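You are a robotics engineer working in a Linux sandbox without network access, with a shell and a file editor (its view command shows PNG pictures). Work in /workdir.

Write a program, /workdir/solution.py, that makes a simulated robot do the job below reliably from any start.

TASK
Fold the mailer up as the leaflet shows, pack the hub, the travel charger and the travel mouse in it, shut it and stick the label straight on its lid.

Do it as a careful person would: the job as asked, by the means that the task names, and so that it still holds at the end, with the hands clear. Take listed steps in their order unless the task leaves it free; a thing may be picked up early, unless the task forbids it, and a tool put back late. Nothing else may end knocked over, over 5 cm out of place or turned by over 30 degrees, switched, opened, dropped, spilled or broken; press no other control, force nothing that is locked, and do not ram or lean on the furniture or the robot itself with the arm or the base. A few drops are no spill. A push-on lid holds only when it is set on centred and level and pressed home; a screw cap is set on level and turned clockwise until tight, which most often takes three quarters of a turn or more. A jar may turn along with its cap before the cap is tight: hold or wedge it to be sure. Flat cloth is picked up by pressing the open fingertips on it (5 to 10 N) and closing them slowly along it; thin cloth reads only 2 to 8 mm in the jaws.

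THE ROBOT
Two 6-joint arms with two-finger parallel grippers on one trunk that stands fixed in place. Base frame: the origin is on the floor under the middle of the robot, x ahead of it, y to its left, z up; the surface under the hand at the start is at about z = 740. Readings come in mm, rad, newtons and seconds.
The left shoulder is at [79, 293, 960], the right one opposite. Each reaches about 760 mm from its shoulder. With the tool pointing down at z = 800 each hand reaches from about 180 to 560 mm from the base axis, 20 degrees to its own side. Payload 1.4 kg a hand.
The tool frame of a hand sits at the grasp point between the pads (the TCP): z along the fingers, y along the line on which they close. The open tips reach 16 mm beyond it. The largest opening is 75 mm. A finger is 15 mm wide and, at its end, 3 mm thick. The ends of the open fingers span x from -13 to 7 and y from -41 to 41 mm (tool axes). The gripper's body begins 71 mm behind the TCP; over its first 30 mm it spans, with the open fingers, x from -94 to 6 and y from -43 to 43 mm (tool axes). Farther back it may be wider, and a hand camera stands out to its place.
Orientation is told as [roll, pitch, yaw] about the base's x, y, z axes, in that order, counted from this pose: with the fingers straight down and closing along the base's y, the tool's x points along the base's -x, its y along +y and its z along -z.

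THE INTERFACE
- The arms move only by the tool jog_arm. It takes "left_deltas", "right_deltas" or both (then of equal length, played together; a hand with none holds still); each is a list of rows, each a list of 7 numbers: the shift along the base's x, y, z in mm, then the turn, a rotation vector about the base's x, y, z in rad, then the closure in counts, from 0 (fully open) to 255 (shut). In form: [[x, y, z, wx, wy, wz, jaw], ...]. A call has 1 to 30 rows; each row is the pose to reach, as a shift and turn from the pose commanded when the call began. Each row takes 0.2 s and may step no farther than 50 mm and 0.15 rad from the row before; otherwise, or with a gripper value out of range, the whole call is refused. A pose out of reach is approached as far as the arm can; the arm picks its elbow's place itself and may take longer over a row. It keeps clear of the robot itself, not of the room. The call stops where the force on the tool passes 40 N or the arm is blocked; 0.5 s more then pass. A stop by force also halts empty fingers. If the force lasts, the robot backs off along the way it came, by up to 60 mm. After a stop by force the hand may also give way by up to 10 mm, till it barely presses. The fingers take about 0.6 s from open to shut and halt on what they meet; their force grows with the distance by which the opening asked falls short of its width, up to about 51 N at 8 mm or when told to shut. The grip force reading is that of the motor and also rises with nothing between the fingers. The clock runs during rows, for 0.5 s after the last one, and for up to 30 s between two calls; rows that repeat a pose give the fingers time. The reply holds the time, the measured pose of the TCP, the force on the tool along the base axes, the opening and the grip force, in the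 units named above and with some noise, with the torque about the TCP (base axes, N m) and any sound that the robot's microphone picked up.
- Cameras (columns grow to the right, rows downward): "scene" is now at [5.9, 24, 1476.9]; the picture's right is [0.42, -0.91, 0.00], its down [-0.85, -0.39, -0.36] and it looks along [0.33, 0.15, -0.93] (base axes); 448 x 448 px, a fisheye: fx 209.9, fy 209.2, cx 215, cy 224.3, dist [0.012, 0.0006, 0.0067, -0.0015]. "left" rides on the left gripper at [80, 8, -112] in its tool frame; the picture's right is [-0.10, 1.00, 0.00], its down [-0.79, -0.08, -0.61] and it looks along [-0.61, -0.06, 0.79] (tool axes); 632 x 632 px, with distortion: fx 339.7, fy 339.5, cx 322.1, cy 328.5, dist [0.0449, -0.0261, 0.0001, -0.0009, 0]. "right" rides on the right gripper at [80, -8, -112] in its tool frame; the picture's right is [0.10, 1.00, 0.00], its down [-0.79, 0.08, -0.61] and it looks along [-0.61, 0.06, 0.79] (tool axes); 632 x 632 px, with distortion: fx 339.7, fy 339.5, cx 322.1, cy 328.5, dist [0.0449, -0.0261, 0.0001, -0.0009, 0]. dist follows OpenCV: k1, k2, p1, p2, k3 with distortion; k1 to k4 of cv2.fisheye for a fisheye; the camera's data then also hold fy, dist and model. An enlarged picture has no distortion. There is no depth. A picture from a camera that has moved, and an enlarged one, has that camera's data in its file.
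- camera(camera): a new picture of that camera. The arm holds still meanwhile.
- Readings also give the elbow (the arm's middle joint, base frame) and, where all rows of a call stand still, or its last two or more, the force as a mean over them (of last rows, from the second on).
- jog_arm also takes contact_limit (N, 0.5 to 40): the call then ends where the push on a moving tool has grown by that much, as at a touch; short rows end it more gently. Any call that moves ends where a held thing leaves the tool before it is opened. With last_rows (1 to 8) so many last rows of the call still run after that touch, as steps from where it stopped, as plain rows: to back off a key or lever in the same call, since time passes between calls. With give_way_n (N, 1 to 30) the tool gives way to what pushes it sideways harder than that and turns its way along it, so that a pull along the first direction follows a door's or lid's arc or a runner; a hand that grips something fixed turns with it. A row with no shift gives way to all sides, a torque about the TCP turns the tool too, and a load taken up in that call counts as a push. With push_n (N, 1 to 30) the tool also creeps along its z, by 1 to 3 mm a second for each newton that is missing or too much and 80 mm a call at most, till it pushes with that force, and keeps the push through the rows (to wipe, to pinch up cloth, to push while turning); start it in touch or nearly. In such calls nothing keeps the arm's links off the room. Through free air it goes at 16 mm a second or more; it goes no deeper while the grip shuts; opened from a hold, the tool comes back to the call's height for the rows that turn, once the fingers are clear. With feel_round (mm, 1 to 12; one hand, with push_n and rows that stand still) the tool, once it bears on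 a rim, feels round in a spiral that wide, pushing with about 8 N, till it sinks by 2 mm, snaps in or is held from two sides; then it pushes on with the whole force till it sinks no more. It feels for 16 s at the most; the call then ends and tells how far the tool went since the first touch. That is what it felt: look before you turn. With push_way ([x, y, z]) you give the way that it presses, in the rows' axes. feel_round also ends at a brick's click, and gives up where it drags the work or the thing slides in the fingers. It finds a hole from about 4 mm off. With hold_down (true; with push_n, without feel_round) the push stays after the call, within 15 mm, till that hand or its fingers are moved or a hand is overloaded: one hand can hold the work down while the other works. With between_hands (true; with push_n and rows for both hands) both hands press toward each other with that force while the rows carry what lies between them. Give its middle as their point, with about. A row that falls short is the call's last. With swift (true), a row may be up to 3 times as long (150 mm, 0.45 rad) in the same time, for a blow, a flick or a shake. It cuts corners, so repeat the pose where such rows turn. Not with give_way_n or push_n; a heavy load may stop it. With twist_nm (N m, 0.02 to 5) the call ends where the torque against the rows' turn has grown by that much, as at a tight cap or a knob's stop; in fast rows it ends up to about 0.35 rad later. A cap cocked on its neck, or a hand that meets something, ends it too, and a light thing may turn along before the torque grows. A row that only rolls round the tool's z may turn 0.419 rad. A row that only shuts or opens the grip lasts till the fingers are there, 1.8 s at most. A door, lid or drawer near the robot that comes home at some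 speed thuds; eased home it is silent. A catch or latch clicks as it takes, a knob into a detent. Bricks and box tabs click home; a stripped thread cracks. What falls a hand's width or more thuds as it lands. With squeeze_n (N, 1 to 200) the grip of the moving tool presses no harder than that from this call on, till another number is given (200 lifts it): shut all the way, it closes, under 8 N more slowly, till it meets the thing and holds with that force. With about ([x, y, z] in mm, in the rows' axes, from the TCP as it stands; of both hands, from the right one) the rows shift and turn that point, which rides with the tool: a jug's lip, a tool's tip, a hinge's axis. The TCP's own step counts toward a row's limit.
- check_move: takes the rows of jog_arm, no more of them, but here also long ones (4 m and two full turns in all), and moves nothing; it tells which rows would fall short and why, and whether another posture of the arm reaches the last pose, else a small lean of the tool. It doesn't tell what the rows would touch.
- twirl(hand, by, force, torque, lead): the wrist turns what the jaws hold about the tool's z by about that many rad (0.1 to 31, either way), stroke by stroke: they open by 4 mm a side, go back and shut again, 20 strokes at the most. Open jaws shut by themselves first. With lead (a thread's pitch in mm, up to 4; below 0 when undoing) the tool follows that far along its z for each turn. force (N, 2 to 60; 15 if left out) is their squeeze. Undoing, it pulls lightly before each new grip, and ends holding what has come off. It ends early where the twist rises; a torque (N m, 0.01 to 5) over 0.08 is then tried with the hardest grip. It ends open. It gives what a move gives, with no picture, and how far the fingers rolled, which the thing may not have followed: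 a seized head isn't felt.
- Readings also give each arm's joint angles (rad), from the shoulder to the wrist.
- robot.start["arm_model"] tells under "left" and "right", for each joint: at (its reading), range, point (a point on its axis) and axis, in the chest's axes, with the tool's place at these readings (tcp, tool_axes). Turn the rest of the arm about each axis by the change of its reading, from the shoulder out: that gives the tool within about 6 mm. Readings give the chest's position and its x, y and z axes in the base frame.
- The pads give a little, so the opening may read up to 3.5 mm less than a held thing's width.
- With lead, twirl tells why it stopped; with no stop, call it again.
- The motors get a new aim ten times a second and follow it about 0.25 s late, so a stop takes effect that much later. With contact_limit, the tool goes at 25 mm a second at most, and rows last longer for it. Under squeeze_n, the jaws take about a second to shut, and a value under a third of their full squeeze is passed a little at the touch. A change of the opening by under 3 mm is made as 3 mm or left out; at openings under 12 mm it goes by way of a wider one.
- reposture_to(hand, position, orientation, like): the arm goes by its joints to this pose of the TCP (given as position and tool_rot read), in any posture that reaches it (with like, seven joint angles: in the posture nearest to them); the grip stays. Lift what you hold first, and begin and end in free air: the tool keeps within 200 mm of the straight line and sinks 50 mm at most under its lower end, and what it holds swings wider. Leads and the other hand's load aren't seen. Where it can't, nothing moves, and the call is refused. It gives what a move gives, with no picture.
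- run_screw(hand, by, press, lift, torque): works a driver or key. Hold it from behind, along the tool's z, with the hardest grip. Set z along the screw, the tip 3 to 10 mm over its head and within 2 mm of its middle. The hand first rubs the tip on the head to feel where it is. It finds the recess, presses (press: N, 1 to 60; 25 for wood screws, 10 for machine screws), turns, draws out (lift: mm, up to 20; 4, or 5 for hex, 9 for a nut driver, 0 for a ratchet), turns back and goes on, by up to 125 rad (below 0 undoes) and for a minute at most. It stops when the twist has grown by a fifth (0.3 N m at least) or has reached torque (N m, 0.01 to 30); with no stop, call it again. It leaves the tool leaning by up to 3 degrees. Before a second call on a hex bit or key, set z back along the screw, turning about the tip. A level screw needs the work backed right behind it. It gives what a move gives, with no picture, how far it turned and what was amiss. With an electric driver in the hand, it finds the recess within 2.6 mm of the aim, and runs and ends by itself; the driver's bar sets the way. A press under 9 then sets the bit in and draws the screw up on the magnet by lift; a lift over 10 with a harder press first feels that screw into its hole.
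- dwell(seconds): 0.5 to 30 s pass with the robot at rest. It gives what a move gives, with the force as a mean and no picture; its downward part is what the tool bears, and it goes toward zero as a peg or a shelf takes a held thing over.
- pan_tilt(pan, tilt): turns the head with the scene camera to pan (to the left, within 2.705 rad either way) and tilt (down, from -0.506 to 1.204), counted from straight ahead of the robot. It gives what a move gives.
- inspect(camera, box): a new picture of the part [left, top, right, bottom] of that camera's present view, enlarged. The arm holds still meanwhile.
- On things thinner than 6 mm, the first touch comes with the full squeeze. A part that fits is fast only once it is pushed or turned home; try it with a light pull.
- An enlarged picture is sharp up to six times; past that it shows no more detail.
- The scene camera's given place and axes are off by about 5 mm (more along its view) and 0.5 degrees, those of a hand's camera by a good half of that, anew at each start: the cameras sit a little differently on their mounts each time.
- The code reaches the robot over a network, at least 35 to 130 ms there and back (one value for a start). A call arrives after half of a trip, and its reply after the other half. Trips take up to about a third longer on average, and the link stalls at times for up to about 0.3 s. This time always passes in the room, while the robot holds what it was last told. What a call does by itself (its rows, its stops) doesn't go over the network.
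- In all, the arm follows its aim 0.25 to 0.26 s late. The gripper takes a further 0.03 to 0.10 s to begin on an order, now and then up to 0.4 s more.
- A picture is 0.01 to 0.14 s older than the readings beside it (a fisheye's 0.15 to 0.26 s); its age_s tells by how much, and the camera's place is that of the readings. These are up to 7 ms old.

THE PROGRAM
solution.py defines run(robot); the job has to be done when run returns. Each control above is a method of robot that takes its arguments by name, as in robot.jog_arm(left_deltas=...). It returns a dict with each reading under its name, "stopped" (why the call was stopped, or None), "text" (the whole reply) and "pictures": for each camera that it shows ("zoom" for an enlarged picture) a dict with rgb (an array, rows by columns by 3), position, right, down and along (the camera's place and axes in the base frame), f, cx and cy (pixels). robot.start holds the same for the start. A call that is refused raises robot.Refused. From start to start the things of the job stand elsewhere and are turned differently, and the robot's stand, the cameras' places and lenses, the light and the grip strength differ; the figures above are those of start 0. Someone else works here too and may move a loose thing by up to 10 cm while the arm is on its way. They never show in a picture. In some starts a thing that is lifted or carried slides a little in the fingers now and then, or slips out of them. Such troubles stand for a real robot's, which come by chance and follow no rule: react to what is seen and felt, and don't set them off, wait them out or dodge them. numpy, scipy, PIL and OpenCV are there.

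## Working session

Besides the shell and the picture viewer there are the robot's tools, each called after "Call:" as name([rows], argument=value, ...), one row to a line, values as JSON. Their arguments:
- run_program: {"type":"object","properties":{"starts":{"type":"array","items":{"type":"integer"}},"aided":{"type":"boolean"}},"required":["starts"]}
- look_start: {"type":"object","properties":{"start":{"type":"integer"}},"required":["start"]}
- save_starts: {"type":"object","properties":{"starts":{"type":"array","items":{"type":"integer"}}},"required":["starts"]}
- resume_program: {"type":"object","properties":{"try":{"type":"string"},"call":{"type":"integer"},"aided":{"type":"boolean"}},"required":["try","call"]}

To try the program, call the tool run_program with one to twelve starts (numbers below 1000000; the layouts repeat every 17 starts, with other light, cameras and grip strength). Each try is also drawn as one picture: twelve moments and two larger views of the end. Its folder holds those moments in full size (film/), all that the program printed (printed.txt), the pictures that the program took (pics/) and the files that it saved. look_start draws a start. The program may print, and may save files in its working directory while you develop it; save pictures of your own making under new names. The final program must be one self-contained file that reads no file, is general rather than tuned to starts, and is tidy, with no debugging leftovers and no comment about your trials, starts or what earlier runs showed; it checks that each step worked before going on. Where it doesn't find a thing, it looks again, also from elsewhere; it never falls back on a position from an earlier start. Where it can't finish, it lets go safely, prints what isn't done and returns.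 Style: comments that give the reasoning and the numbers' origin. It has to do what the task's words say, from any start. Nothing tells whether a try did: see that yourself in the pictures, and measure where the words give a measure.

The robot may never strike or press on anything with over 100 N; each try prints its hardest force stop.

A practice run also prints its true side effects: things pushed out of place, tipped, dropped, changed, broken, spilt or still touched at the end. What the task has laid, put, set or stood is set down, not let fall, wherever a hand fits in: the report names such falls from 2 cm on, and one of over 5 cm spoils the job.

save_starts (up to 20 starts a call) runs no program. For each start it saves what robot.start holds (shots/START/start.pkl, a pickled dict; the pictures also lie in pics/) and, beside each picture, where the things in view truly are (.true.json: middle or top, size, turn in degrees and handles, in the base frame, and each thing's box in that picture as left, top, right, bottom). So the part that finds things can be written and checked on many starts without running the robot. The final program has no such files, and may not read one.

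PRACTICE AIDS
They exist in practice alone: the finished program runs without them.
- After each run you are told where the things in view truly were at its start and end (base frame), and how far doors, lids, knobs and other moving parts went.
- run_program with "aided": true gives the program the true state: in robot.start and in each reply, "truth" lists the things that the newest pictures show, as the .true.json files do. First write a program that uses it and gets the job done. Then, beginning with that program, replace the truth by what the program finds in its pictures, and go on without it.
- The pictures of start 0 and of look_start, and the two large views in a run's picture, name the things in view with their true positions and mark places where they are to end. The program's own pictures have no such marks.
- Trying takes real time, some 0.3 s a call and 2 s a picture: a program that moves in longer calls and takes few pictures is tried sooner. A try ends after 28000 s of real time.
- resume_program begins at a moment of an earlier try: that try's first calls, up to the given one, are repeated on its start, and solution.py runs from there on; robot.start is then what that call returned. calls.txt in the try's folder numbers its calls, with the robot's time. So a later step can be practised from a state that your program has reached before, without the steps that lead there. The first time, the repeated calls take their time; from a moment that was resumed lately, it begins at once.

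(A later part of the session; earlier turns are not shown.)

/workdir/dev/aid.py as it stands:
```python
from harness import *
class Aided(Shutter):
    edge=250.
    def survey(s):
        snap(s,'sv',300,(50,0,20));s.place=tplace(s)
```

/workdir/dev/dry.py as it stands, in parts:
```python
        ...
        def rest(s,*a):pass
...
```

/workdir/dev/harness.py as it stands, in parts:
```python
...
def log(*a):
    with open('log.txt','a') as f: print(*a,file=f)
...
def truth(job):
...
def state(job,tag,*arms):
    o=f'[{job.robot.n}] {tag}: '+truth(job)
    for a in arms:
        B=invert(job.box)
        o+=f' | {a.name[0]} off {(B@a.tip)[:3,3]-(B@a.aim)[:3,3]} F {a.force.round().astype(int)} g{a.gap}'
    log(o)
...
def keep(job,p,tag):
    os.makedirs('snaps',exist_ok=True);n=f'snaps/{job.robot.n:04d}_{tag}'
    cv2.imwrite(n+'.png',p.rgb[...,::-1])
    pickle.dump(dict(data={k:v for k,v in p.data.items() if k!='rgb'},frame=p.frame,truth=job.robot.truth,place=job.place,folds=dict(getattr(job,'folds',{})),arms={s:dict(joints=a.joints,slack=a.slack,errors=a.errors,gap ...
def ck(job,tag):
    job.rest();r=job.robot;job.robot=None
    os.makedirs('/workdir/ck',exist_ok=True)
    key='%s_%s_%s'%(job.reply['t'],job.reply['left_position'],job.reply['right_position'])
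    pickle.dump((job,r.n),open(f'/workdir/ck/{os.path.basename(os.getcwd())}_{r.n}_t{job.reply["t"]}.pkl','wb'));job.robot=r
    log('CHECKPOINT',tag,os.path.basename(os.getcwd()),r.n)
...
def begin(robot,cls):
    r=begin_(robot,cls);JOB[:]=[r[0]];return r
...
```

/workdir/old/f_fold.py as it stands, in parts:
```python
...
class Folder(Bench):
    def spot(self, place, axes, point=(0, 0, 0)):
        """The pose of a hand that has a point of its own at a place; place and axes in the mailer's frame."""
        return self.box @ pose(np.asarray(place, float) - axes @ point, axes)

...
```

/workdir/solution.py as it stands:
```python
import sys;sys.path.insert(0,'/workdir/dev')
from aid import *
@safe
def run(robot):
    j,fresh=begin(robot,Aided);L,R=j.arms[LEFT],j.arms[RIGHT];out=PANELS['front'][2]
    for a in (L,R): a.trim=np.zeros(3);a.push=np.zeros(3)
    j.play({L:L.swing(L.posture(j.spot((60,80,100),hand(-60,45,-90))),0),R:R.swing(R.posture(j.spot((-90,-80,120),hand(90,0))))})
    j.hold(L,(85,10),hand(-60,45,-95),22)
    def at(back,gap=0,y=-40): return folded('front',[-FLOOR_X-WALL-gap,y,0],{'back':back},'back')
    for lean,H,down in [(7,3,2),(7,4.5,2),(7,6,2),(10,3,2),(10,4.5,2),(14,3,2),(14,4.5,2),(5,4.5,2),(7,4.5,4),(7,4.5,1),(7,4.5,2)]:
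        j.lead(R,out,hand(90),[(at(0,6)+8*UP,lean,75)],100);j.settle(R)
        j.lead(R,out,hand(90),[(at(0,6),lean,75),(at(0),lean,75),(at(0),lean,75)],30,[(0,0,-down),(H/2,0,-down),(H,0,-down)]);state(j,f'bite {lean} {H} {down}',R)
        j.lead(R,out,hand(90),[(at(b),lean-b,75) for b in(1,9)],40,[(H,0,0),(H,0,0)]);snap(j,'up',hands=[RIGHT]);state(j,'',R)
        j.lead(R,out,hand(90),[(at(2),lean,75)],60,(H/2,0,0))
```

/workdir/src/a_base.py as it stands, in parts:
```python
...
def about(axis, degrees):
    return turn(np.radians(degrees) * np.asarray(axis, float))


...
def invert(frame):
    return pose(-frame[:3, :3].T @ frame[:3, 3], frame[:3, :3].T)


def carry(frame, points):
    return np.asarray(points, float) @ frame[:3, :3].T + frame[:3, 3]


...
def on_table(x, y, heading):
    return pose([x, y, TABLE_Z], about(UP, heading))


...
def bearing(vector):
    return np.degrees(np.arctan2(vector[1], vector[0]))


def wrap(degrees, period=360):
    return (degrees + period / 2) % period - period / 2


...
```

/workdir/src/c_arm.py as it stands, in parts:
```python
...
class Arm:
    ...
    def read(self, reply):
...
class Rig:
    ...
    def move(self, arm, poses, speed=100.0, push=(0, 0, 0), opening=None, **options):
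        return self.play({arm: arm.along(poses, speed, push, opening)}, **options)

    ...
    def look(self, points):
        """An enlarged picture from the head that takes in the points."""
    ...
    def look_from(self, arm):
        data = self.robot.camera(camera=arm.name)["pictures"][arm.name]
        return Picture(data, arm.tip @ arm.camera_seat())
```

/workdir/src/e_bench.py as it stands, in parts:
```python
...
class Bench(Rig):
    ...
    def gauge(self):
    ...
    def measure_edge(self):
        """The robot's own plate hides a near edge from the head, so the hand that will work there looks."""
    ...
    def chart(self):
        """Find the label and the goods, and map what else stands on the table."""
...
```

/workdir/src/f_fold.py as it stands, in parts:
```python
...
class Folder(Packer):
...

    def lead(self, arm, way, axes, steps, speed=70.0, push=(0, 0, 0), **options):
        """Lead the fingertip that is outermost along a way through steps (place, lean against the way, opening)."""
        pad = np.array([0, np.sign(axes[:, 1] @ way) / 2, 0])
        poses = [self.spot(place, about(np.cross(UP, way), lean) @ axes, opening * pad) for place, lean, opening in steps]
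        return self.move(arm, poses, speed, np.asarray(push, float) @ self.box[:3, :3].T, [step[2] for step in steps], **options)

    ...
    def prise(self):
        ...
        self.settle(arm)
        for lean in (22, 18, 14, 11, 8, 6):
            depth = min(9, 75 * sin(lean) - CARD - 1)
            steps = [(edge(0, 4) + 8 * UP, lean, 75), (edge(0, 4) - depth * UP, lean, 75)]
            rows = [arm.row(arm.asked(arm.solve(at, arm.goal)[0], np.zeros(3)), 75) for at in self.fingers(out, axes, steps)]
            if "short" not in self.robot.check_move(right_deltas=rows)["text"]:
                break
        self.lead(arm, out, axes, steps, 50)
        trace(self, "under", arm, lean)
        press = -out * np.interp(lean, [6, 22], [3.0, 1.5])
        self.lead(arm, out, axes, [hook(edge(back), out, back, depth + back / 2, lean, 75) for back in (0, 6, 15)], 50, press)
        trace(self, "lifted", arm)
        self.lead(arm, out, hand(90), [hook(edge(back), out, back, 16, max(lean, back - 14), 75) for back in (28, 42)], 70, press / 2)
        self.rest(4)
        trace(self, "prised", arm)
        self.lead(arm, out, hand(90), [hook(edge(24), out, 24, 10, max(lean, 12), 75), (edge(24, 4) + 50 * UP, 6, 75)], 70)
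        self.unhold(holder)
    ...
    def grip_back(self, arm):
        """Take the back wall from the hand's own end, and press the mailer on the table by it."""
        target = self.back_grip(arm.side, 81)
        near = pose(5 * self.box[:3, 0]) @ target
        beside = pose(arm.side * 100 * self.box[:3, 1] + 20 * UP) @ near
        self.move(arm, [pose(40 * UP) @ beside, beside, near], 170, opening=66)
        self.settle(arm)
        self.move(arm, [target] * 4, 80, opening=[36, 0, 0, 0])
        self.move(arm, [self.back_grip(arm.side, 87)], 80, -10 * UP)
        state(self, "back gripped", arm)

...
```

```bash
cd /workdir && cat dev/model.py dev/lay.py dev/rch.py dev/t19.py dev/t21.py dev/t22.py dev/mont.py; nproc; free -g
```

```text
"""design-time geometry: hand shape, clearances, drawings"""
import sys;sys.path.insert(0,'/workdir/dev')
from harness import *
from scipy.spatial import ConvexHull,cKDTree
import functools
def boxv(x0,x1,y0,y1,z0,z1): return np.array([[x,y,z] for x in(x0,x1) for y in(y0,y1) for z in(z0,z1)],float)
def cyl(c,r,z0,z1): return np.array([[c[0]+r*cos(a),c[1]+r*sin(a),z] for a in range(0,360,30) for z in(z0,z1)])
SECT=[(0,-5,3),(-26,-30,9.5),(-47,-52,19),(-66,-93,24),(-82,-93,24)]
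def finger(s):
    return [np.array([[x,s*y,z] for z,x0,t in (a,b) for x in(x0,6) for y in(0,t)],float) for a,b in zip(SECT,SECT[1:])]
def body(side):
    return {'rail':boxv(-82,-3,-43,43,-102,-82),'motor':cyl((-44,0),30,-165,-100),'plug':boxv(-92,-70,-12,12,-135,-108),'cam':boxv(72,102,8*side-12,8*side+12,-154,-124),
            'stalk':np.r_[boxv(-20,-19,-4,4,-135,-125),boxv(75,76,8*side-4,8*side+4,-144,-134)],'j6':cyl((-44,0),34,-235,-165)}
def surf(v,d):
    h=ConvexHull(v);o=[v]
    for t in h.simplices:
        a,b,c=v[t];n=int(max(np.linalg.norm(b-a),np.linalg.norm(c-a),np.linalg.norm(c-b))/d)+1
        i,k=np.mgrid[:n+1,:n+1];m=i+k<=n;o.append(a+np.outer(i[m],b-a)/n+np.outer(k[m],c-a)/n)
    p=np.vstack(o);return p[np.unique((p/(d*.7)).round(),axis=0,return_index=True)[1]]
FP={s:np.vstack([surf(v,d) for v,d in zip(finger(s),(1.5,2.5,3,4))]) for s in(1,-1)}
BP={s:{k:surf(v,5) for k,v in body(s).items()} for s in(1,-1)}
def pieces(side,P,gap):
    return [carry(P,v+[0,s*gap/2,0]) for s in(1,-1) for v in finger(s)]+[carry(P,v) for v in body(side).values()]
def clouds(side,P,gap):
    return {**{'f+' if s>0 else 'f-':carry(P,FP[s]+[0,s*gap/2,0]) for s in(1,-1)},**{k:carry(P,v) for k,v in BP[side].items()}}
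def pname(n): return n if isinstance(n,str) else ('L' if n[1]>0 else 'R')+n[0].replace('front ','F').replace('back ','B')
def pdist(F,name,pts):
    c=PANELS[name][3];q=carry(invert(F),pts);e=unit(np.roll(c,-1,0)-c);n=np.c_[e[:,1],-e[:,0]]
    d2=(q[:,:2]@n.T-(c*n).sum(1)).max(1);dz=abs(q[:,2]-CARD/2)-CARD/2
    return np.where((d2>0)&(dz>0),np.hypot(d2,dz),np.maximum(d2,dz)),q,d2,dz
START=pickle.load(open('/workdir/shots/1/start.pkl','rb'));ARMS={s:Arm(START,s) for s in SIDES}
def clear(box,folds,hands,edge=None,lim=6):
    """hands {side:(P,gap)} -> text of near things"""
    fr=panel_frames(box,folds);o=[];C={s:clouds(s,*h) for s,h in hands.items()}
    for s,cl in C.items():
        t='L' if s>0 else 'R';q=ARMS[s].posture(hands[s][0])
        if q is None:o.append(t+':NOREACH')
        else:
            m=np.minimum(q-ARMS[s].low,ARMS[s].high-q)
            if m.min()<.15:o.append(f'{t}:j{m.argmin()+1} {m.min():.2f}')
        for k,p in cl.items():
            for n,F in fr.items():
                d,qq,d2,dz=pdist(F,n,p)
                if d.min()<lim:
                    i=d.argmin()
                    if d[i]<-1.2: o.append(f'{t}{k}/{pname(n)} CUT{-d2[d<0].min():.0f}')
                    else:o.append(f'{t}{k}/{pname(n)} {d[i]:.0f}')
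            d=p[:,2]-TABLE_Z if edge is None else np.maximum(p[:,2]-TABLE_Z,edge-p[:,0])
            if d.min()<lim:o.append(f'{t}{k}/table {d.min():.0f}')
            d=np.maximum(p[:,0]-158,np.maximum(p[:,2]-855,790-p[:,2]))
            if d.min()<20:o.append(f'{t}{k}/PLATE {d.min():.0f}')
    if len(C)==2:
        best=min((cKDTree(a).query(b)[0].min(),k,m) for k,a in C[1].items() for m,b in C[-1].items())
        if best[0]<25:o.append(f'HANDS {best[1]}/{best[2]} {best[0]:.0f}')
    return '; '.join(o)
def prism(F,n):
    c=PANELS[n][3];return carry(F,np.r_[np.c_[c,0*c[:,0]],np.c_[c,0*c[:,0]+CARD]])
def draw(box,folds,hands,az=0,el=30,size=380,span=420,c=(0,0,50),edge=None,text=''):
    """z-buffered orthographic view looking along bearing az, down by el"""
    al=np.array([cos(az)*cos(el),sin(az)*cos(el),-sin(el)]);r=np.array([sin(az),-cos(az),0]);dn=np.cross(al,r)
    M=np.array([r,dn,al]);c=carry(box,c);k=size/span
    im=np.full((size,size,3),235,np.uint8);zb=np.full((size,size),1e9);ids=np.zeros((size,size),int)
    objs=[(prism(F,n),(90,150,200)) for n,F in panel_frames(box,folds).items()]+[(v,(170,110,90) if s>0 else (100,100,190)) for s,h in hands.items() for v in pieces(s,*h)]
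    objs+=[(boxv(edge or 195,900,-600,600,735,740),(200,200,200))]+([(boxv(100,155,-450,450,795,850),(90,90,90))] if edge else [])
    Y,X=np.mgrid[:size,:size];li=unit(-al+.5*r-.7*dn)
    for oi,(v,col) in enumerate(objs):
        h=ConvexHull(v);q=(v-c)@M.T*k+[size/2,size/2,0]
        for t,eq in zip(h.simplices,h.equations):
            n=M@eq[:3]
            if n[2]>-1e-3:continue
            m=np.zeros((size,size),np.uint8);cv2.fillConvexPoly(m,(q[t,:2]*16).round().astype(np.int32),1,shift=4);m=m>0
            z=np.clip(q[t[0],2]-(n[0]*(X[m]-q[t[0],0])+n[1]*(Y[m]-q[t[0],1]))/n[2],q[t,2].min(),q[t,2].max());w=z<zb[m];yy,xx=Y[m][w],X[m][w]
            zb[yy,xx]=z[w];im[yy,xx]=np.array(col)*(.75+.3*max(-.5,eq[:3]@li));ids[yy,xx]=oi+1
    e=(ids!=np.roll(ids,1,0))|(ids!=np.roll(ids,1,1));im[e]=im[e]*.5
    cv2.putText(im,text,(3,13),0,.45,(0,0,0));return im
def sheet(ims,cols,f='/workdir/dev/a.png'):
    ims=list(ims)+[ims[0]*0]*(-len(ims)%cols);cv2.imwrite(f,np.vstack([np.hstack(ims[i:i+cols]) for i in range(0,len(ims),cols)]))
def loadsnap(f):
    d=pickle.load(open(f[:-4]+'.pkl','rb'));d['data']['rgb']=cv2.imread(f[:-4]+'.png')[...,::-1].copy();d['pic']=Picture(d['data'],d['frame'])
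    d['hands']={s:(ARMS[s].tip_at(a['joints']-a['slack'],a['errors']),a['gap']) for s,a in d['arms'].items()};return d
def overlay(d,folds={},box=None):
    p=d['pic'];im=p.rgb[...,::-1].astype('f4');im=(im*200/np.percentile(im,97)).clip(0,255).astype('u1').copy()
    for s,h in d['hands'].items():
        for v in pieces(s,*h): cv2.polylines(im,[cv2.convexHull((p.pixels(v)*16).astype(np.int32))],True,(0,255,255),1,cv2.LINE_AA,4)
    for n,F in panel_frames(on_table(*d['place']) if box is None else box,folds).items():
        c=PANELS[n][3];cv2.polylines(im,[(p.pixels(carry(F,np.c_[c,0*c[:,0]+CARD]))*16).astype(np.int32)],True,(255,0,0),1,cv2.LINE_AA,4)
    return im
import sys;sys.path.insert(0,'/workdir/dev')
from harness import *
import json
def layout(s):
    T={}
    for k in (s%17,s%17+17):
        for f in glob.glob(f'/workdir/shots/{k}/pics/*.true.json'):
            for t in json.load(open(f))['things']:
                if k==s or t['name'] not in T: T[t['name']]=t
    return T
if __name__=='__main__':
    ims=[]
    for s in range(17):
        T=layout(s);im=np.full((250,400,3),230,np.uint8)
        def px(p): return np.c_[(550-p[:,1])/3,(850-p[:,0])/3].round().astype(np.int32)
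        def rect(c,sz,yaw,col): cv2.fillPoly(im,[px(np.array(rectangle(-sz[0]/2,sz[0]/2,-sz[1]/2,sz[1]/2))@about(UP,yaw)[:2,:2].T+c[:2])],col)
        for x in range(200,800,100): cv2.line(im,(0,(850-x)//3),(400,(850-x)//3),(200,200,200) if x!=400 else (150,150,150))
        for y in range(-600,600,100): cv2.line(im,((550-y)//3,0),((550-y)//3,250),(200,200,200) if y else (150,150,150))
        m=T['mailer'];cv2.fillPoly(im,[px(OUTLINE@about(UP,m['yaw']+90)[:2,:2].T+m['centre'][:2])],(90,150,200))
        l=T['label'];f=np.array(l['centre'][:2])+37*np.array([cos(l['yaw']+90),sin(l['yaw']+90)]);rect(f,(120,118),l['yaw'],(30,30,30))
        for n,c in [('hub',(120,120,120)),('travel mouse',(160,60,20)),('travel charger',(0,200,0)),('label',(255,255,255)),('orange clip caddy',(0,100,255))]:
            if n in T: rect(np.array(T[n]['centre']),T[n]['size'],T[n]['yaw'],c)
        cv2.putText(im,str(s),(3,20),0,.7,(0,0,0));im[0]=0;im[:,0]=0;ims.append(im)
        print(s,f.round(),[n for n in T if not n.startswith('mailer') and n not in('hub','travel mouse','travel charger','label')],T.get('orange clip caddy',{}).get('centre'))
    ims+=[ims[0]*0]*3
    cv2.imwrite('/workdir/dev/a.png',np.vstack([np.hstack(ims[i:i+4]) for i in range(0,20,4)]))
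from dry import *
def marg(side,p,ax):
    q=ARMS[side].posture(pose(p,ax))
    if q is None: return '  --  '
    m=np.degrees(np.minimum(q-ARMS[side].low,ARMS[side].high-q));return f'j{m.argmin()+1}:{m.min():3.0f}'
from model import *
import time
out=[]
for r in sorted(glob.glob('/workdir/runs/'+sys.argv[1]+'*')):
    S=[loadsnap(f) for f in sorted(glob.glob(r+'/snaps/*tile.png'))][:8];T={t['name']:t for s in S for t in s['truth']}
    m=T['mailer'];M=on_table(*S[0]['place'])@invert(on_table(*m['centre'][:2],m['yaw']+90));P=[s['pic'] for s in S];t0=time.time()
    blank=patch(placed(S[0]['place'],OUTLINE));ground,bare,rough=map_table(P,blank)
    ring=disc(76)-np.pad(disc(60),4);cand=((cv2.filter2D(np.float32(bare|blank),-1,ring/ring.sum())>.48)&cv2.morphologyEx(rough,cv2.MORPH_CLOSE,disc(32)))>0
    spots=grid(MAP_X,MAP_Y,0)[cand][:,:2];o=''
    for n in LOOKS:
        res=sorted([find_thing(p,ground,LOOKS[n],spots if n!='label' else grid(MAP_X,MAP_Y,0)[(cv2.dilate(bare,disc(100))>0)&(cv2.erode(bare,disc(40))==0)][::2,:2]) for p in P],key=lambda x:-x[0]);t=T[n];tp=carry(M,t['centre'])[:2];ty=t['yaw']+(n!='hub')*90
        sc,pl=res[0];f,fp=max([(s,p[:2].astype(int).tolist()) for s,p in res if p is not None and np.linalg.norm(p[:2]-tp)>15]+[(0,0)])
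        o+=f' | {n[-5:]} {sc:.2f}/{f:.2f}{fp if f>.25 else ""} {np.r_[pl[:2]-tp,wrap(pl[2]-ty,180)]}'
    E=[loadsnap(f)['pic'] for f in sorted(glob.glob(r+'/snaps/*edge.png'))]
    print(r[-2:],o,'%.1fs'%(time.time()-t0))
    out.append(cv2.resize((np.dstack([bare,cand,blank])*200).astype('u1')[::-1,::-1],None,fx=1.5,fy=1.5))
sheet(out,3)
from model import *
import time
KEY={'front wall':'front','back wall':'back','lid':'lid','tuck flap':'tuck'}
for s,n in((1,'left '),(-1,'right ')):
    for a,b in[('front ear',)*2,('back ear',)*2,('outer wall','outer'),('wall top','rim'),('inner wall','inner'),('lid wing','wing')]: KEY[n+a]=(b,s)
def tfolds(tr): return {KEY[t['name'][7:]]:t['now'] for t in tr if 'now' in t}
if __name__=='__main__':
  for f in sorted(glob.glob('/workdir/runs/0[3-7]*/snaps/*_sv.png')):
    d=loadsnap(f);print(f[14:17],f[-11:-7],' '.join(f'{pname(k)}={v:.0f}' for k,v in tfolds(d['truth']).items() if abs(v)>1 and k[0] not in('rim','inner','front ear','back ear')))
from t21 import *
def side(s): return {('outer',s):90,('rim',s):80,('inner',s):100,('front ear',s):90,('back ear',s):90}
W={'front':85,'back':82,'lid':6};TR={'front':90,'back':90,'lid':5,**side(1),**side(-1)};WG={**TR,('wing',1):87,('wing',-1):87,'tuck':64,'lid':-10};SHUT={**WG,'lid':90,'tuck':90}
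out=[];rng=np.random.default_rng(0)
for r,n,f,loose in [(33,74,{},[]),(51,114,W,['front','back','lid']),(52,119,W,['front','back','lid']),(59,207,{**W,**side(1)},['back','lid']),(61,240,TR,['lid']),(63,291,WG,['lid','tuck',('wing',1),('wing',-1)]),(64,327,SHUT,['lid','tuck']),(67,324,SHUT,['lid'])]:
    d=loadsnap(f'/workdir/runs/0{r}_start1/snaps/{n:04d}_sv.png');p=d['pic'];m=[t for t in d['truth'] if t['name']=='mailer'][0];tp=np.r_[m['centre'][:2],m['yaw']+90]+[4,-5.4,-.4]
    for s in SIDES: ARMS[s].joints=d['arms'][s]['joints'];ARMS[s].errors=d['arms'][s]['errors']
    g=np.nanmedian(p.sample(colours(p),grid(np.arange(600,640,4.),np.arange(-60,100,4.),740)).reshape(-1,3),0) if r>33 else np.nanmedian(p.sample(colours(p),grid(np.arange(450,480,4.),np.arange(180,240,4.),740)).reshape(-1,3),0)
    b=brownness(p,g,ARMS.values());t0=time.time();E=[]
    for k in range(3):
        pl,fo,sh=fit_mailer(p,b,tp+rng.normal(size=3)*[15,15,5],f,loose);E.append(pl-tp)
    print(r,*E,{pname(k):round(fo[k]) for k in loose},'%.2f %.1fs'%(sh,(time.time()-t0)/3))
    d['hands']={};im=overlay(d,fo,on_table(*pl));im[b==0]//=2;out.append(im[40:420,30:420])
sheet(out,4)
import sys,glob,cv2,numpy as np
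def mont(ims,cols,size,out='/workdir/dev/a.png',gain=None,labels=None):
    L=[]
    for i,im in enumerate(ims):
        im=im.astype('f4'); g=gain or 200/np.percentile(im,97)
        im=255*np.clip(im*g/255,0,1)**0.7
        h,w=im.shape[:2]
        im=cv2.resize(im,(size,int(size*h/w)),interpolation=cv2.INTER_CUBIC if size>w else cv2.INTER_AREA).clip(0,255).astype('u1')
        if labels: cv2.putText(im,labels[i],(3,14),cv2.FONT_HERSHEY_SIMPLEX,.45,(0,255,255),1)
        L.append(im)
    while len(L)%cols: L.append(L[0]*0)
    cv2.imwrite(out,np.vstack([np.hstack(L[i:i+cols]) for i in range(0,len(L),cols)]))
if __name__=='__main__':
    f=sys.argv[3:]
    mont([cv2.imread(x) for x in f],int(sys.argv[1]),int(sys.argv[2]),labels=[x.split('/')[-1][:-4] for x in f])
2
               total        used        free      shared  buff/cache   available
Mem:               3           0           3           0           0           3
Swap:              0           0           0
```

```bash
cd /workdir && ls runs | tail -30; ls runs/061_start1; ls old; for r in 052 059 060 061 063 065; do echo "--- $r"; ls runs/${r}_start1/*.py 2>/dev/null; done; df -h . | tail -1
```

```text
054_start1
055_start1
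056_start1
057_start1
058_start1
059_start1
060_start1
061_start1
062_start1
063_start1
064_start1
065_start1
066_start1
067_start1
068_start1
069_start1
070_start1
071_start1
072_start1
073_start1
074_start1
075_start34
075_start36
075_start37
075_start39
075_start40
075_start42
076_start37
077_start1
078_start1
calls.txt
film
film.png
log.txt
pics
printed.txt
snaps
solution.py
a_base.py
b_card.py
c_arm.py
d_blank.py
d_sight.py
e_job.py
f_fold.py
g_shut.py
--- 052
runs/052_start1/solution.py
--- 059
runs/059_start1/solution.py
--- 060
runs/060_start1/solution.py
--- 061
runs/061_start1/solution.py
--- 063
runs/063_start1/solution.py
--- 065
runs/065_start1/solution.py
/dev/vda        252G  2.6G   79G   4% /
```

```bash
cd /workdir && for r in 051 052 058 059 060 061 063 065; do echo "--- $r"; tail -n +4 runs/${r}_start1/solution.py; done; grep -n "def grip_wall" -B4 -A12 -r old runs/06[01]_start1/ | head -40
```

```text
--- 051
def run(robot):
    j,fresh=begin(robot,Aided);L,R=j.arms[LEFT],j.arms[RIGHT]
    j.crease_front();ck(j,'front');j.raise_lid();j.crease_back();j.rest(3);j.survey();ck(j,'back')
--- 052
def run(robot):
    j,fresh=begin(robot,Aided);L,R=j.arms[LEFT],j.arms[RIGHT]
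    j.move(L,[L.aim,pose([0,25,0])@L.aim],60,[(0,0,-7),(0,4,-7)]);j.unhold(L)
    j.play({a:a.along([j.spot([-10,a.side*240,130],mirrored(a.side,0,25,90))],200) for a in(L,R)})
    j.survey();ck(j,'free')
    j.grip_back(R);j.survey();snap(j,'g',hands=[LEFT])
    j.fold_ear(L,'front');j.fold_ear(L,'back');j.survey();ck(j,'ears')
    up=j.back_grip(RIGHT,72)
    j.raise_side(L,pose(up[:3,3]+18*UP,about(j.box[:3,0],5)@up[:3,:3]));j.roll_side(L);ck(j,'cage');j.latch_side(L);ck(j,'sq')
--- 058
def run(robot):
    j,fresh=begin(robot,Aided);L,R=j.arms[LEFT],j.arms[RIGHT]
    out=PANELS['outer',1][2];ax=hand(0,25)
    def s(t): snap(j,t,hands=[1]);state(j,'',L);fine(j)
    j.lead(L,-out,ax,[((-8,78,45),0,45),((-8,82,58),-45,48)],100);j.settle(L);s('a')
    for f in (4,10,18,26):
        j.lead(L,-out,ax,[((-8,85,51),-45,48)],30,-f*UP);s('b')
    j.lead(L,-out,ax,[((-8,82,60),-45,48)],60);j.rest(3);s('e')
    ck(j,'sq')
--- 059
def run(robot):
    j,fresh=begin(robot,Aided);L,R=j.arms[LEFT],j.arms[RIGHT]
    log(j.latch_side(L));j.grip_wall(L);j.let_go(R,60,(5,-100,40));j.survey();ck(j,'left')
    j.fold_ear(R,'front');j.fold_ear(R,'back');j.right_front(R);j.survey();ck(j,'ears')
    up=j.wall_grip(LEFT)
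    j.raise_side(R,pose(up[:3,3]+14*UP,about(j.box[:3,0],-5)@up[:3,:3]));j.roll_side(R);log(j.latch_side(R));j.let_go(R,45);j.let_go(L);j.survey();ck(j,'right')
--- 060
def run(robot):
    j,fresh=begin(robot,Aided);L,R=j.arms[LEFT],j.arms[RIGHT]
    j.let_go(L);j.grip_front(L)
    j.fold_ear(R,'front');j.fold_ear(R,'back');j.survey();ck(j,'ears')
    up=j.front_grip(LEFT)
    j.raise_side(R,pose(up[:3,3]+14*UP,about(j.box[:3,0],-5)@up[:3,:3]));j.roll_side(R);ck(j,'cage');log(j.latch_side(R));j.let_go(R,45);j.let_go(L);j.survey();ck(j,'right')
--- 061
def run(robot):
    j,fresh=begin(robot,Aided);L,R=j.arms[LEFT],j.arms[RIGHT]
    j.let_go(L);log(j.latch_side(R));j.let_go(R,45);j.survey();ck(j,'right')
--- 063
def run(robot):
    j,fresh=begin(robot,Aided);L,R=j.arms[LEFT],j.arms[RIGHT]
    j.grip_front(R);j.fold_wing(L);j.let_go(L,0,(0,30,10));j.let_go(R);j.survey();ck(j,'wing')
    j.grip_front(L);j.fold_wing(R);j.crease_tuck(R);j.let_go(R,30,(0,-40,0));j.let_go(L);j.survey();ck(j,'tuck')
    j.tuck_in();j.rest(10);j.survey();ck(j,'shut')
--- 065
def run(robot):
    j,fresh=begin(robot,Aided);L,R=j.arms[LEFT],j.arms[RIGHT]
    j.tuck_in();j.let_go(L,0,(10,100,70));j.let_go(R);j.rest(10);j.survey();ck(j,'shut')
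```

```bash
cd /workdir && python3 dev/lay.py >/dev/null; for r in 059 060 061; do cat runs/${r}_start1/log.txt | tr -s ' ' | cut -c1-190; done
```

```text
RESUMED /workdir/ck/054_start1_172_t287.1.pkl 287.1
 # 174 stopped in row 3 (left hand): the held thing left the tool; the commanded pose is now the measured one
[179] squeezed: box 348,-9,742 h1 B=86 F=86 LFe=90 Li=111 Lo=90 Lt=69 Rw=-2
[179] : box 348,-9,742 h1 B=86 F=86 LFe=90 Li=111 Lo=90 Lt=69 Rw=-2 | l off [-0.4 -2.3 0.1] F [0 2 2] g13.3
 fine [90.4, 69.2, 110.8] tab y 96.6 z 2.8
 # 180 heard: click, click
[182] down: box 348,-9,742 h2 B=86 F~88 LFe=90 Li=100 Lo=90 Lt=80 Rw=-2
[182] : box 348,-9,742 h2 B=86 F~88 LFe=90 Li=100 Lo=90 Lt=80 Rw=-2 | l off [-5. -2.2 -5. ] F [1 2 6] g23.1
 fine [90.5, 80.1, 100.3] tab y 96.7 z 1.5
[186] pressed: box 349,-9,741 h1 B=87 F~88 LFe=90 Li=99 Lo=90 Lt=80 Rw=-2 lid=7
[186] : box 349,-9,741 h1 B=87 F~88 LFe=90 Li=99 Lo=90 Lt=80 Rw=-2 lid=7 | l off [-3.8 0.8 -3.2] F [ 3 -2 2] g46.5
 fine [89.5, 80.2, 99.0] tab y 95.5 z 1.7
2
[192] sv: box 349,-8,742 h1 B=87 F=88 LFe=90 Li=100 Lo=90 Lt=80 RFe=-1 Rw=-1
CHECKPOINT left 059_start1 193
[196] ear over: box 348,-7,741 h0 B~88 F=88 LFe=90 Li=100 Lo=90 Lt=80 RFe=146 Rw=-1 | r off [-1.2 -0.2 -0.5] F [ 2 -2 0] g0.0
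[200] ear over: box 349,-7,741 h0 B=88 F=88 LFe=90 Li=100 Lo=90 Lt=80 RBe=141 RFe=86 Rw=-3 | r off [ 1.2 -0.8 3.6] F [-2 -1 1] g0.0
[204] righted: box 353,-6,741 h2 B=88 F=91 LFe=90 Li=100 Lo=90 Lt=80 RBe=82 RFe=86
[204] : box 353,-6,741 h2 B=88 F=91 LFe=90 Li=100 Lo=90 Lt=80 RBe=82 RFe=86 | r off [-2.9 0.2 3. ] F [-5 -2 5] g0.0
[206] righted: box 353,-6,741 h2 B=88 F=91 LFe=90 Li=100 Lo=90 Lt=80 RBe=82 RFe=86 Rw=-1 lid=6
[207] sv: box 353,-6,741 h2 B=88 F=91 LFe=90 Li=100 Lo=90 Lt=80 RBe=82 RFe=86 Rw=-1 lid=6
CHECKPOINT ears 059_start1 208
[211] lifted: box 351,-6,761 h2 TILT 4 B=88 F=91 LFe=90 Li=100 Lo=90 Lt=80 lid=6
[215] raised: box 350,-8,742 h1 TILT 1 B~88 F=91 LFe=90 Li=100 Lo=90 Lt=81 RBe=89 RFe=89 Ri=6 Ro=82 Rt=7 Rw=-1
[218] roll: box 350,-8,741 h1 B~88 F=91 LBe=90 LFe=90 Li=100 Lo=90 Lt=80 RBe=90 RFe=90 Ri=50 Ro=89 Rt=98 Rw=-1
[218] : box 350,-8,741 h1 B~88 F=91 LBe=90 LFe=90 Li=100 Lo=90 Lt=80 RBe=90 RFe=90 Ri=50 Ro=89 Rt=98 Rw=-1 | r off [0.5 1.2 2. ] F [1 1 2] g26.8
[222] squeezed: box 351,-7,741 h2 B~88 F~91 LBe=90 LFe=90 Li=100 Lo=90 Lt=80 RBe=94 RFe=95 Ri=85 Ro=91 Rt=80 Rw=-1
[222] : box 351,-7,741 h2 B~88 F~91 LBe=90 LFe=90 Li=100 Lo=90 Lt=80 RBe=94 RFe=95 Ri=85 Ro=91 Rt=80 Rw=-1 | r off [0.5 4.4 1.8] F [ 0 -6 12] g17.2
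 fine [90.6, 80.4, 84.9] tab y 81.6 z 3.2
 # 223 right hand out of reach, approached as far as the arm can: row 3 (row 3: the arm would meet the other arm; short by 4.0 mm and 0.07 rad)
EXC Stuck('a move ended early: out of reach') [('sol', 9), ('f_f', 237), ('f_f', 81), ('c_a', 225), ('c_a', 219)]
[227] exc: box 351,-7,741 h2 B~88 F=91 LBe=90 LFe=90 Li=100 Lo=90 Lt=80 RBe=94 RFe=94 Ri=86 Ro=91 Rt=79 Rw=-1
[227] exc: box 351,-7,741 h2 B~88 F=91 LBe=90 LFe=90 Li=100 Lo=90 Lt=80 RBe=94 RFe=94 Ri=86 Ro=91 Rt=79 Rw=-1 | l off [0.3 0.3 0.1] F [ 0 0 11] g8.6 | r off [ 0.3 -0.3 0.1] F [ 0 -1 4] g18.5
[array([-18. , 99.9, 23.5]), array([ -6.6, -97.8, 39.1])]
RESUMED /workdir/ck/059_start1_193_t315.6.pkl 315.6
[199] front gripped: box 349,-8,742 h1 B=88 F=89 LFe=90 Li=99 Lo=90 Lt=80 RFe=-1 Rw=-1 | l off [-0.2 1.9 -1.9] F [ 0 0 16] g2.6
[202] ear over: box 350,-8,742 h1 B=88 F=90 LFe=90 Li=99 Lo=90 Lt=80 RFe=160 Rw=-1 | r off [-0.1 0.3 1.4] F [ 2 -2 1] g0.0
[206] ear over: box 349,-8,742 h1 B=89 F=90 LFe=90 Li=99 Lo=90 Lt=80 RBe=141 RFe=94 Rw=-2 | r off [ 1.5 -0.3 2.7] F [ 0 -1 1] g0.0
[208] sv: box 349,-8,742 h1 B~89 F=90 LFe=90 Li=99 Lo=90 Lt=80 RBe=83 RFe=94 Rw=-1
CHECKPOINT ears 060_start1 209
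[212] lifted: box 347,-7,755 h2 TILT 4 B=89 F=90 LFe=90 Li=99 Lo=90 Lt=80 lid=6
[216] raised: box 349,-6,742 h1 B~89 F=90 LFe=90 Li=99 Lo=90 Lt=80 RBe=89 RFe=94 Ri=6 Ro=81 Rt=7 Rw=-1
[219] roll: box 349,-6,742 h1 B~89 F=90 LFe=90 Li=99 Lo=90 Lt=80 RBe=89 RFe=93 Ri=44 Ro=89 Rt=98 Rw=-1
[219] : box 349,-6,742 h1 B~89 F=90 LFe=90 Li=99 Lo=90 Lt=80 RBe=89 RFe=93 Ri=44 Ro=89 Rt=98 Rw=-1 | r off [1.1 3.1 1.3] F [-1 0 1] g37.7
CHECKPOINT cage 060_start1 220
 # 221 right hand out of reach, approached as far as the arm can: row 3 (row 3: the arm would meet the other arm; short by 1.0 mm and 0.122 rad)
EXC Stuck('a move ended early: out of reach') [('sol', 9), ('f_f', 234), ('f_f', 81), ('c_a', 225), ('c_a', 219)]
[225] exc: box 349,-6,742 h1 B=89 F=90 LFe=90 Li=99 Lo=90 Lt=80 RBe=89 RFe=92 Ri=45 Ro=89 Rt=98 Rw=-1 lid=6
[225] exc: box 349,-6,742 h1 B=89 F=90 LFe=90 Li=99 Lo=90 Lt=80 RBe=89 RFe=92 Ri=45 Ro=89 Rt=98 Rw=-1 lid=6 | l off [0.4 0.2 0.1] F [-1 3 17] g2.6 | r off [ 0.3 -0.3 0.1] F [-2 -1 1] g40.6
[array([-58. , 65.1, 35.8]), array([ -6.9, -88.5, 33.4])]
RESUMED /workdir/ck/060_start1_220_t377.5.pkl 377.5
 # 224 stopped in row 6 (right hand): the held thing left the tool; the commanded pose is now the measured one
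[229] squeezed: box 351,6,742 h1 B=88 F=90 Lt=80 RBe=90 RFe=90 Ri=116 Ro=90 Rt=64 Rw=-1 lid=6
[229] : box 351,6,742 h1 B=88 F=90 Lt=80 RBe=90 RFe=90 Ri=116 Ro=90 Rt=64 Rw=-1 lid=6 | r off [ 3.9 13.4 1.7] F [0 1 5] g12.5
 fine [90.4, 63.9, 115.9] tab y 96.7 z 3.4
[232] down: box 350,-3,741 h2 B=88 F=90 Lt=80 RBe=90 RFe=90 Ri=108 Ro=90 Rt=72 Rw=-1 lid=6
[232] : box 350,-3,741 h2 B=88 F=90 Lt=80 RBe=90 RFe=90 Ri=108 Ro=90 Rt=72 Rw=-1 lid=6 | r off [2.6 4.4 0.6] F [-2 1 10] g21.8
 fine [90.4, 71.9, 108.2] tab y 96.6 z 2.5
 # 234 heard: click, click
[236] pressed: box 350,-4,742 h2 B=89 F=90 LFe=90 Lt=80 RBe=90 RFe=90 Ri=98 Ro=90 Rt=81 Rw=-1
[236] : box 350,-4,742 h2 B=89 F=90 LFe=90 Lt=80 RBe=90 RFe=90 Ri=98 Ro=90 Rt=81 Rw=-1 | r off [-2.3 -1.1 -1.6] F [-1 2 5] g46.8
 fine [89.6, 81.1, 98.1] tab y 95.5 z 1.5
2
[240] sv: box 349,-7,741 h2 B~89 F~90 LBe=90 LFe=90 Li=99 Lo=90 Lt=80 RFe=90 Ri=98 Ro=90 Rt=81 Rw=-1
CHECKPOINT right 061_start1 241
```

View /workdir/dev/a.png

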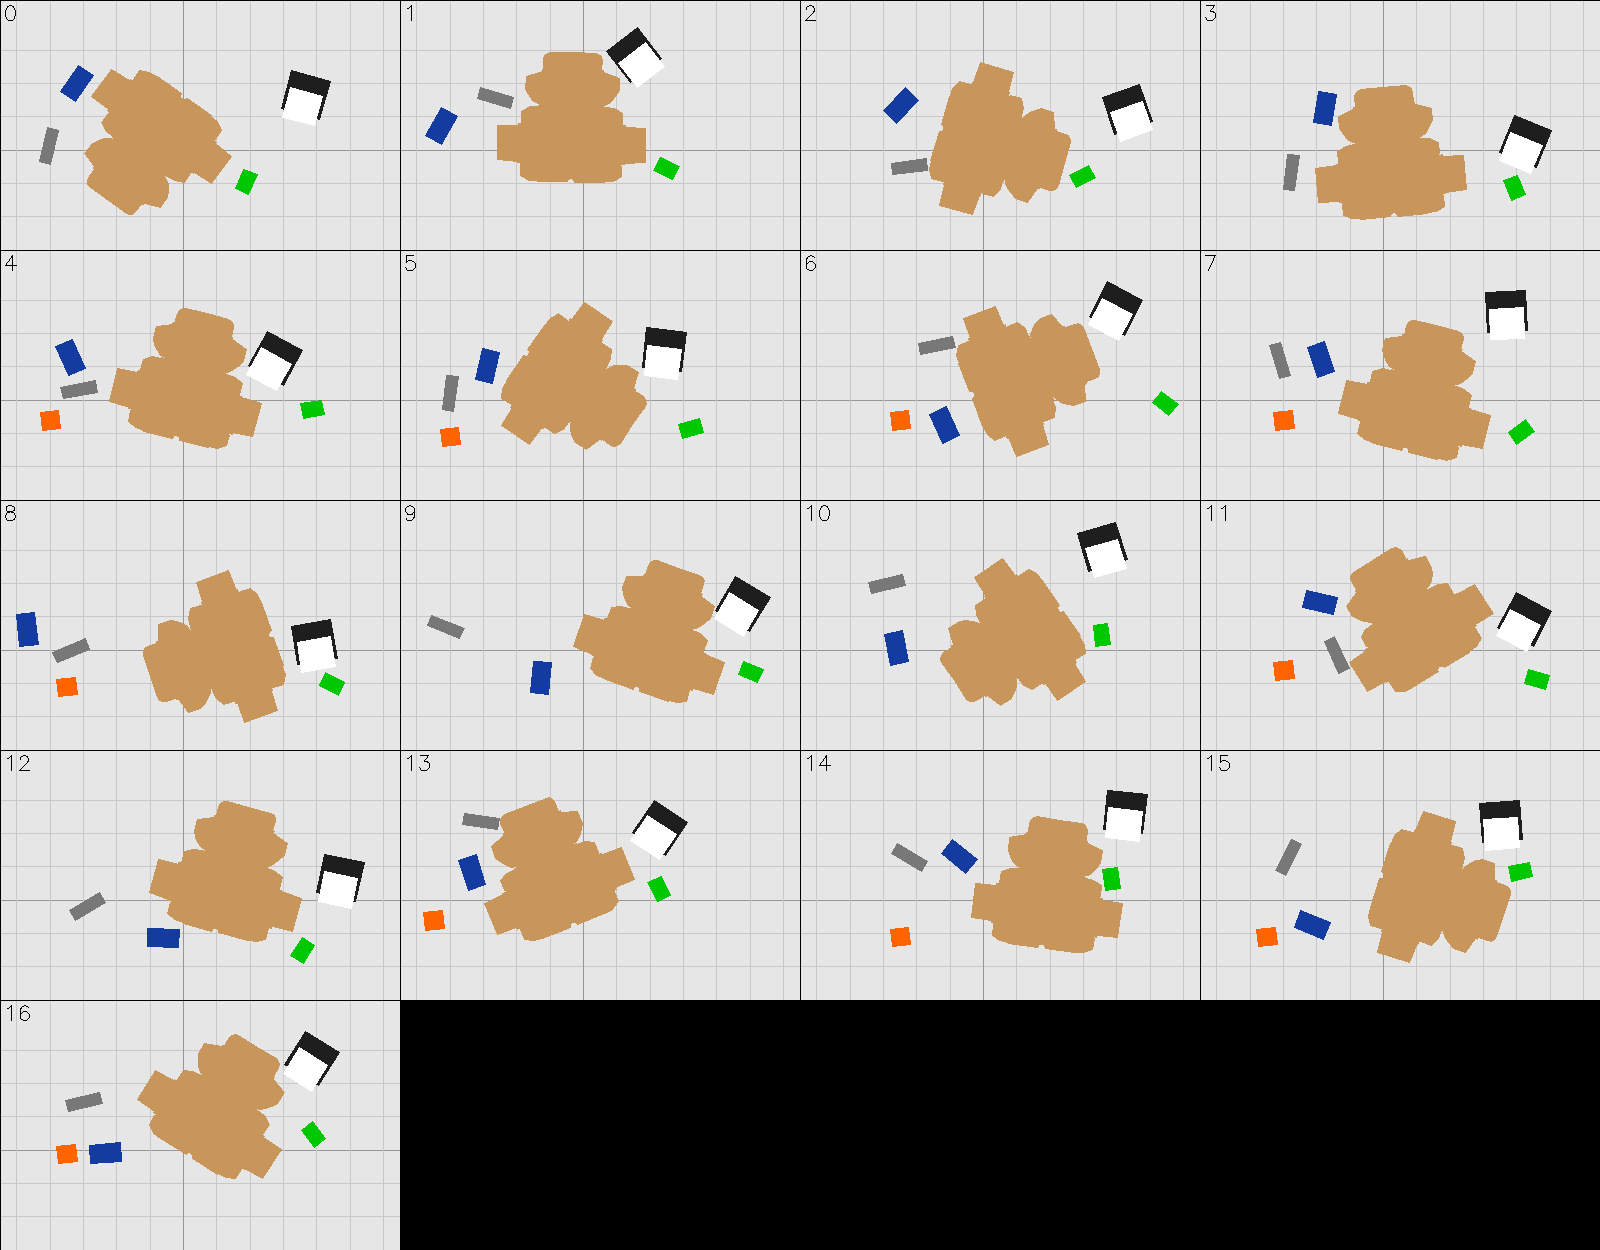

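```bash
cd /workdir && cat >> dev/harness.py <<'EOF'

SNAP=set()
def fmt(a):
    if isinstance(a,(float,np.floating)): return f'{a:.2f}'
    if isinstance(a,(tuple,list)): return '('+','.join(map(fmt,a))+')'
    return str(a)
def pn(n): return n if isinstance(n,str) else ('L' if n[1]>0 else 'R')+n[0]
def mine(job,t):
    """a true place in the program's frame"""
    M=getattr(job,'M',np.eye(4));p=carry(M,t['centre'])
    return np.r_[p[:2],t['yaw']+bearing(M[:3,0])+(t['name']!='hub')*90]
def align(job):
    m=[t for t in job.robot.truth or [] if t['name']=='mailer']
    if m: job.M=job.box@invert(on_table(*m[0]['centre'][:2],m[0]['yaw']+90))
def err(job,name,place):
    for t in job.robot.truth or []:
        if t['name']==name and place is not None:
            e=place-mine(job,t);e[2]=wrap(e[2],180);return f'err{e}'
    return 'err?'
def trace(job,tag,*args):
    arms=[a for a in args if isinstance(a,Arm)];pics=[a for a in args if isinstance(a,Picture)];rest=[a for a in args if not isinstance(a,(Arm,Picture))]
    for p in pics: keep(job,p,tag.replace(' ','_'))
    n=job.robot.n
    if tag=='seek': return log(f'[{n}] seek',args[0],fmt(args[1]),err(job,args[0],args[1][1]))
    if tag=='sight': return log(f'[{n}] sight',*map(fmt,rest),err(job,rest[0],None if rest[2] is None else job.things[rest[0]]+rest[2]))
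    if tag=='survey': return log(f'[{n}] survey',job.place,err(job,'mailer',job.place),fmt(rest[1]),*[f'{pn(k)}:{job.folds[k]:.0f}' for k in rest[0]],'|',truth(job))
    if tag in('lag','dragged','note'): return log(f'[{n}]',tag,*map(fmt,rest))
    if tag in SNAP or '*' in SNAP:
        tr=[]
        for nm,p in [('',job.look(carry(job.box,np.array([20,0,20])+[[0,260,0],[0,-260,0]])))]:
            keep(job,p,tag.replace(' ','_'));tr=list(job.robot.truth or [])
        for a in arms:
            keep(job,job.look_from(a),tag.replace(' ','_')+'_'+a.name[0]);tr+=[t for t in job.robot.truth or [] if t['name'] not in [x['name'] for x in tr]]
        job.robot.truth=tr
    state(job,' '.join([tag]+list(map(fmt,rest))),*arms)
EOF
cat > dev/aid.py <<'EOF'
from harness import *
import harness
EOF
cat >> dev/dry.py <<'EOF'
harness.trace=lambda *a:None
EOF
python3 - <<'EOF'
import re
p='/workdir/src/f_fold.py';s=open(p).read()
s=s.replace('''    def lead(self, arm, way, axes, steps, speed=70.0, push=(0, 0, 0), **options):
        """Lead the fingertip that is outermost along a way through steps (place, lean against the way, opening)."""
        pad = np.array([0, np.sign(axes[:, 1] @ way) / 2, 0])
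        poses = [self.spot(place, about(np.cross(UP, way), lean) @ axes, opening * pad) for place, lean, opening in steps]
        return self.move(arm, poses, speed,''','''    def fingers(self, way, axes, steps):
        """Poses for steps (place, lean against the way, opening) of the fingertip that is outermost along a way."""
        pad = np.array([0, np.sign(axes[:, 1] @ way) / 2, 0])
        return [self.spot(place, about(np.cross(UP, way), lean) @ axes, opening * pad) for place, lean, opening in steps]

    def lead(self, arm, way, axes, steps, speed=70.0, push=(0, 0, 0), **options):
        return self.move(arm, self.fingers(way, axes, steps), speed,''')
for p2,t in((p,s),('/workdir/src/g_shut.py',open('/workdir/src/g_shut.py').read())):
    t=re.sub(r'''snap\(self, ["']([^"']*)["'](, hands=\[\w+\])?\);state\(self, "", ([^)]*\)?)\)(;fine\(self, arm.name\))?''',r'trace(self, "\1", \3)',t)
    t=re.sub(r'''snap\(self, ["']([^"']*)["']\)''',r'trace(self, "\1")',t)
    t=t.replace('state(self, ','trace(self, ')
    open(p2,'w').write(t)
EOF
grep -n "snap(\|state(\|fine(" src/[fg]*.py; grep -n "trace(" src/[fg]*.py | cut -c1-110 | tail -28
cat > solution.py <<'EOF'
import sys;sys.path.insert(0,'/workdir/dev')
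from aid import *
@safe
def run(robot):
    j,fresh=begin(robot,Shutter)
    j.gauge();align(j);j.measure_edge();log('edge',j.edge);t=time.process_time();j.chart();log('cpu',time.process_time()-t)
    ck(j,'chart')
EOF
python3 -c "
import sys;sys.path.insert(0,'dev')
import aid"
```

```text
src/f_fold.py:95:        trace(self, "free", arm)
src/f_fold.py:103:        trace(self, "cranked", arm)
src/f_fold.py:110:        trace(self, "gripped", arm)
src/f_fold.py:115:        trace(self, "lid up", arm)
src/f_fold.py:129:        trace(self, "back over", arm)
src/f_fold.py:145:        trace(self, "back gripped", arm)
src/f_fold.py:159:        trace(self, "ear over", arm)
src/f_fold.py:168:        trace(self, "righted", arm)
src/f_fold.py:170:        trace(self, "righted")
src/f_fold.py:190:        trace(self, "lifted")
src/f_fold.py:194:        trace(self, "raised")
src/f_fold.py:206:        trace(self, "roll", arm)
src/f_fold.py:216:        trace(self, "squeezed", arm)
src/f_fold.py:218:        trace(self, "down", arm)
src/f_fold.py:221:        trace(self, "pressed", arm)
src/f_fold.py:234:        trace(self, "front gripped", arm)
src/g_shut.py:30:        trace(self, "gripped", arm)
src/g_shut.py:33:        trace(self, "tuck", arm)
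src/g_shut.py:35:        trace(self, "free")
src/g_shut.py:47:        trace(self, "gripped", arm)
src/g_shut.py:49:        trace(self, "turned", arm)
src/g_shut.py:53:        trace(self, "wing", arm)
src/g_shut.py:55:        trace(self, "free")
src/g_shut.py:66:        trace(self, "above")
src/g_shut.py:70:            trace(self, "led", arm, backer)
src/g_shut.py:73:            trace(self, "rolled", arm, backer)
src/g_shut.py:75:        trace(self, "home", *self.arms.values())
src/g_shut.py:77:        trace(self, "free")
```

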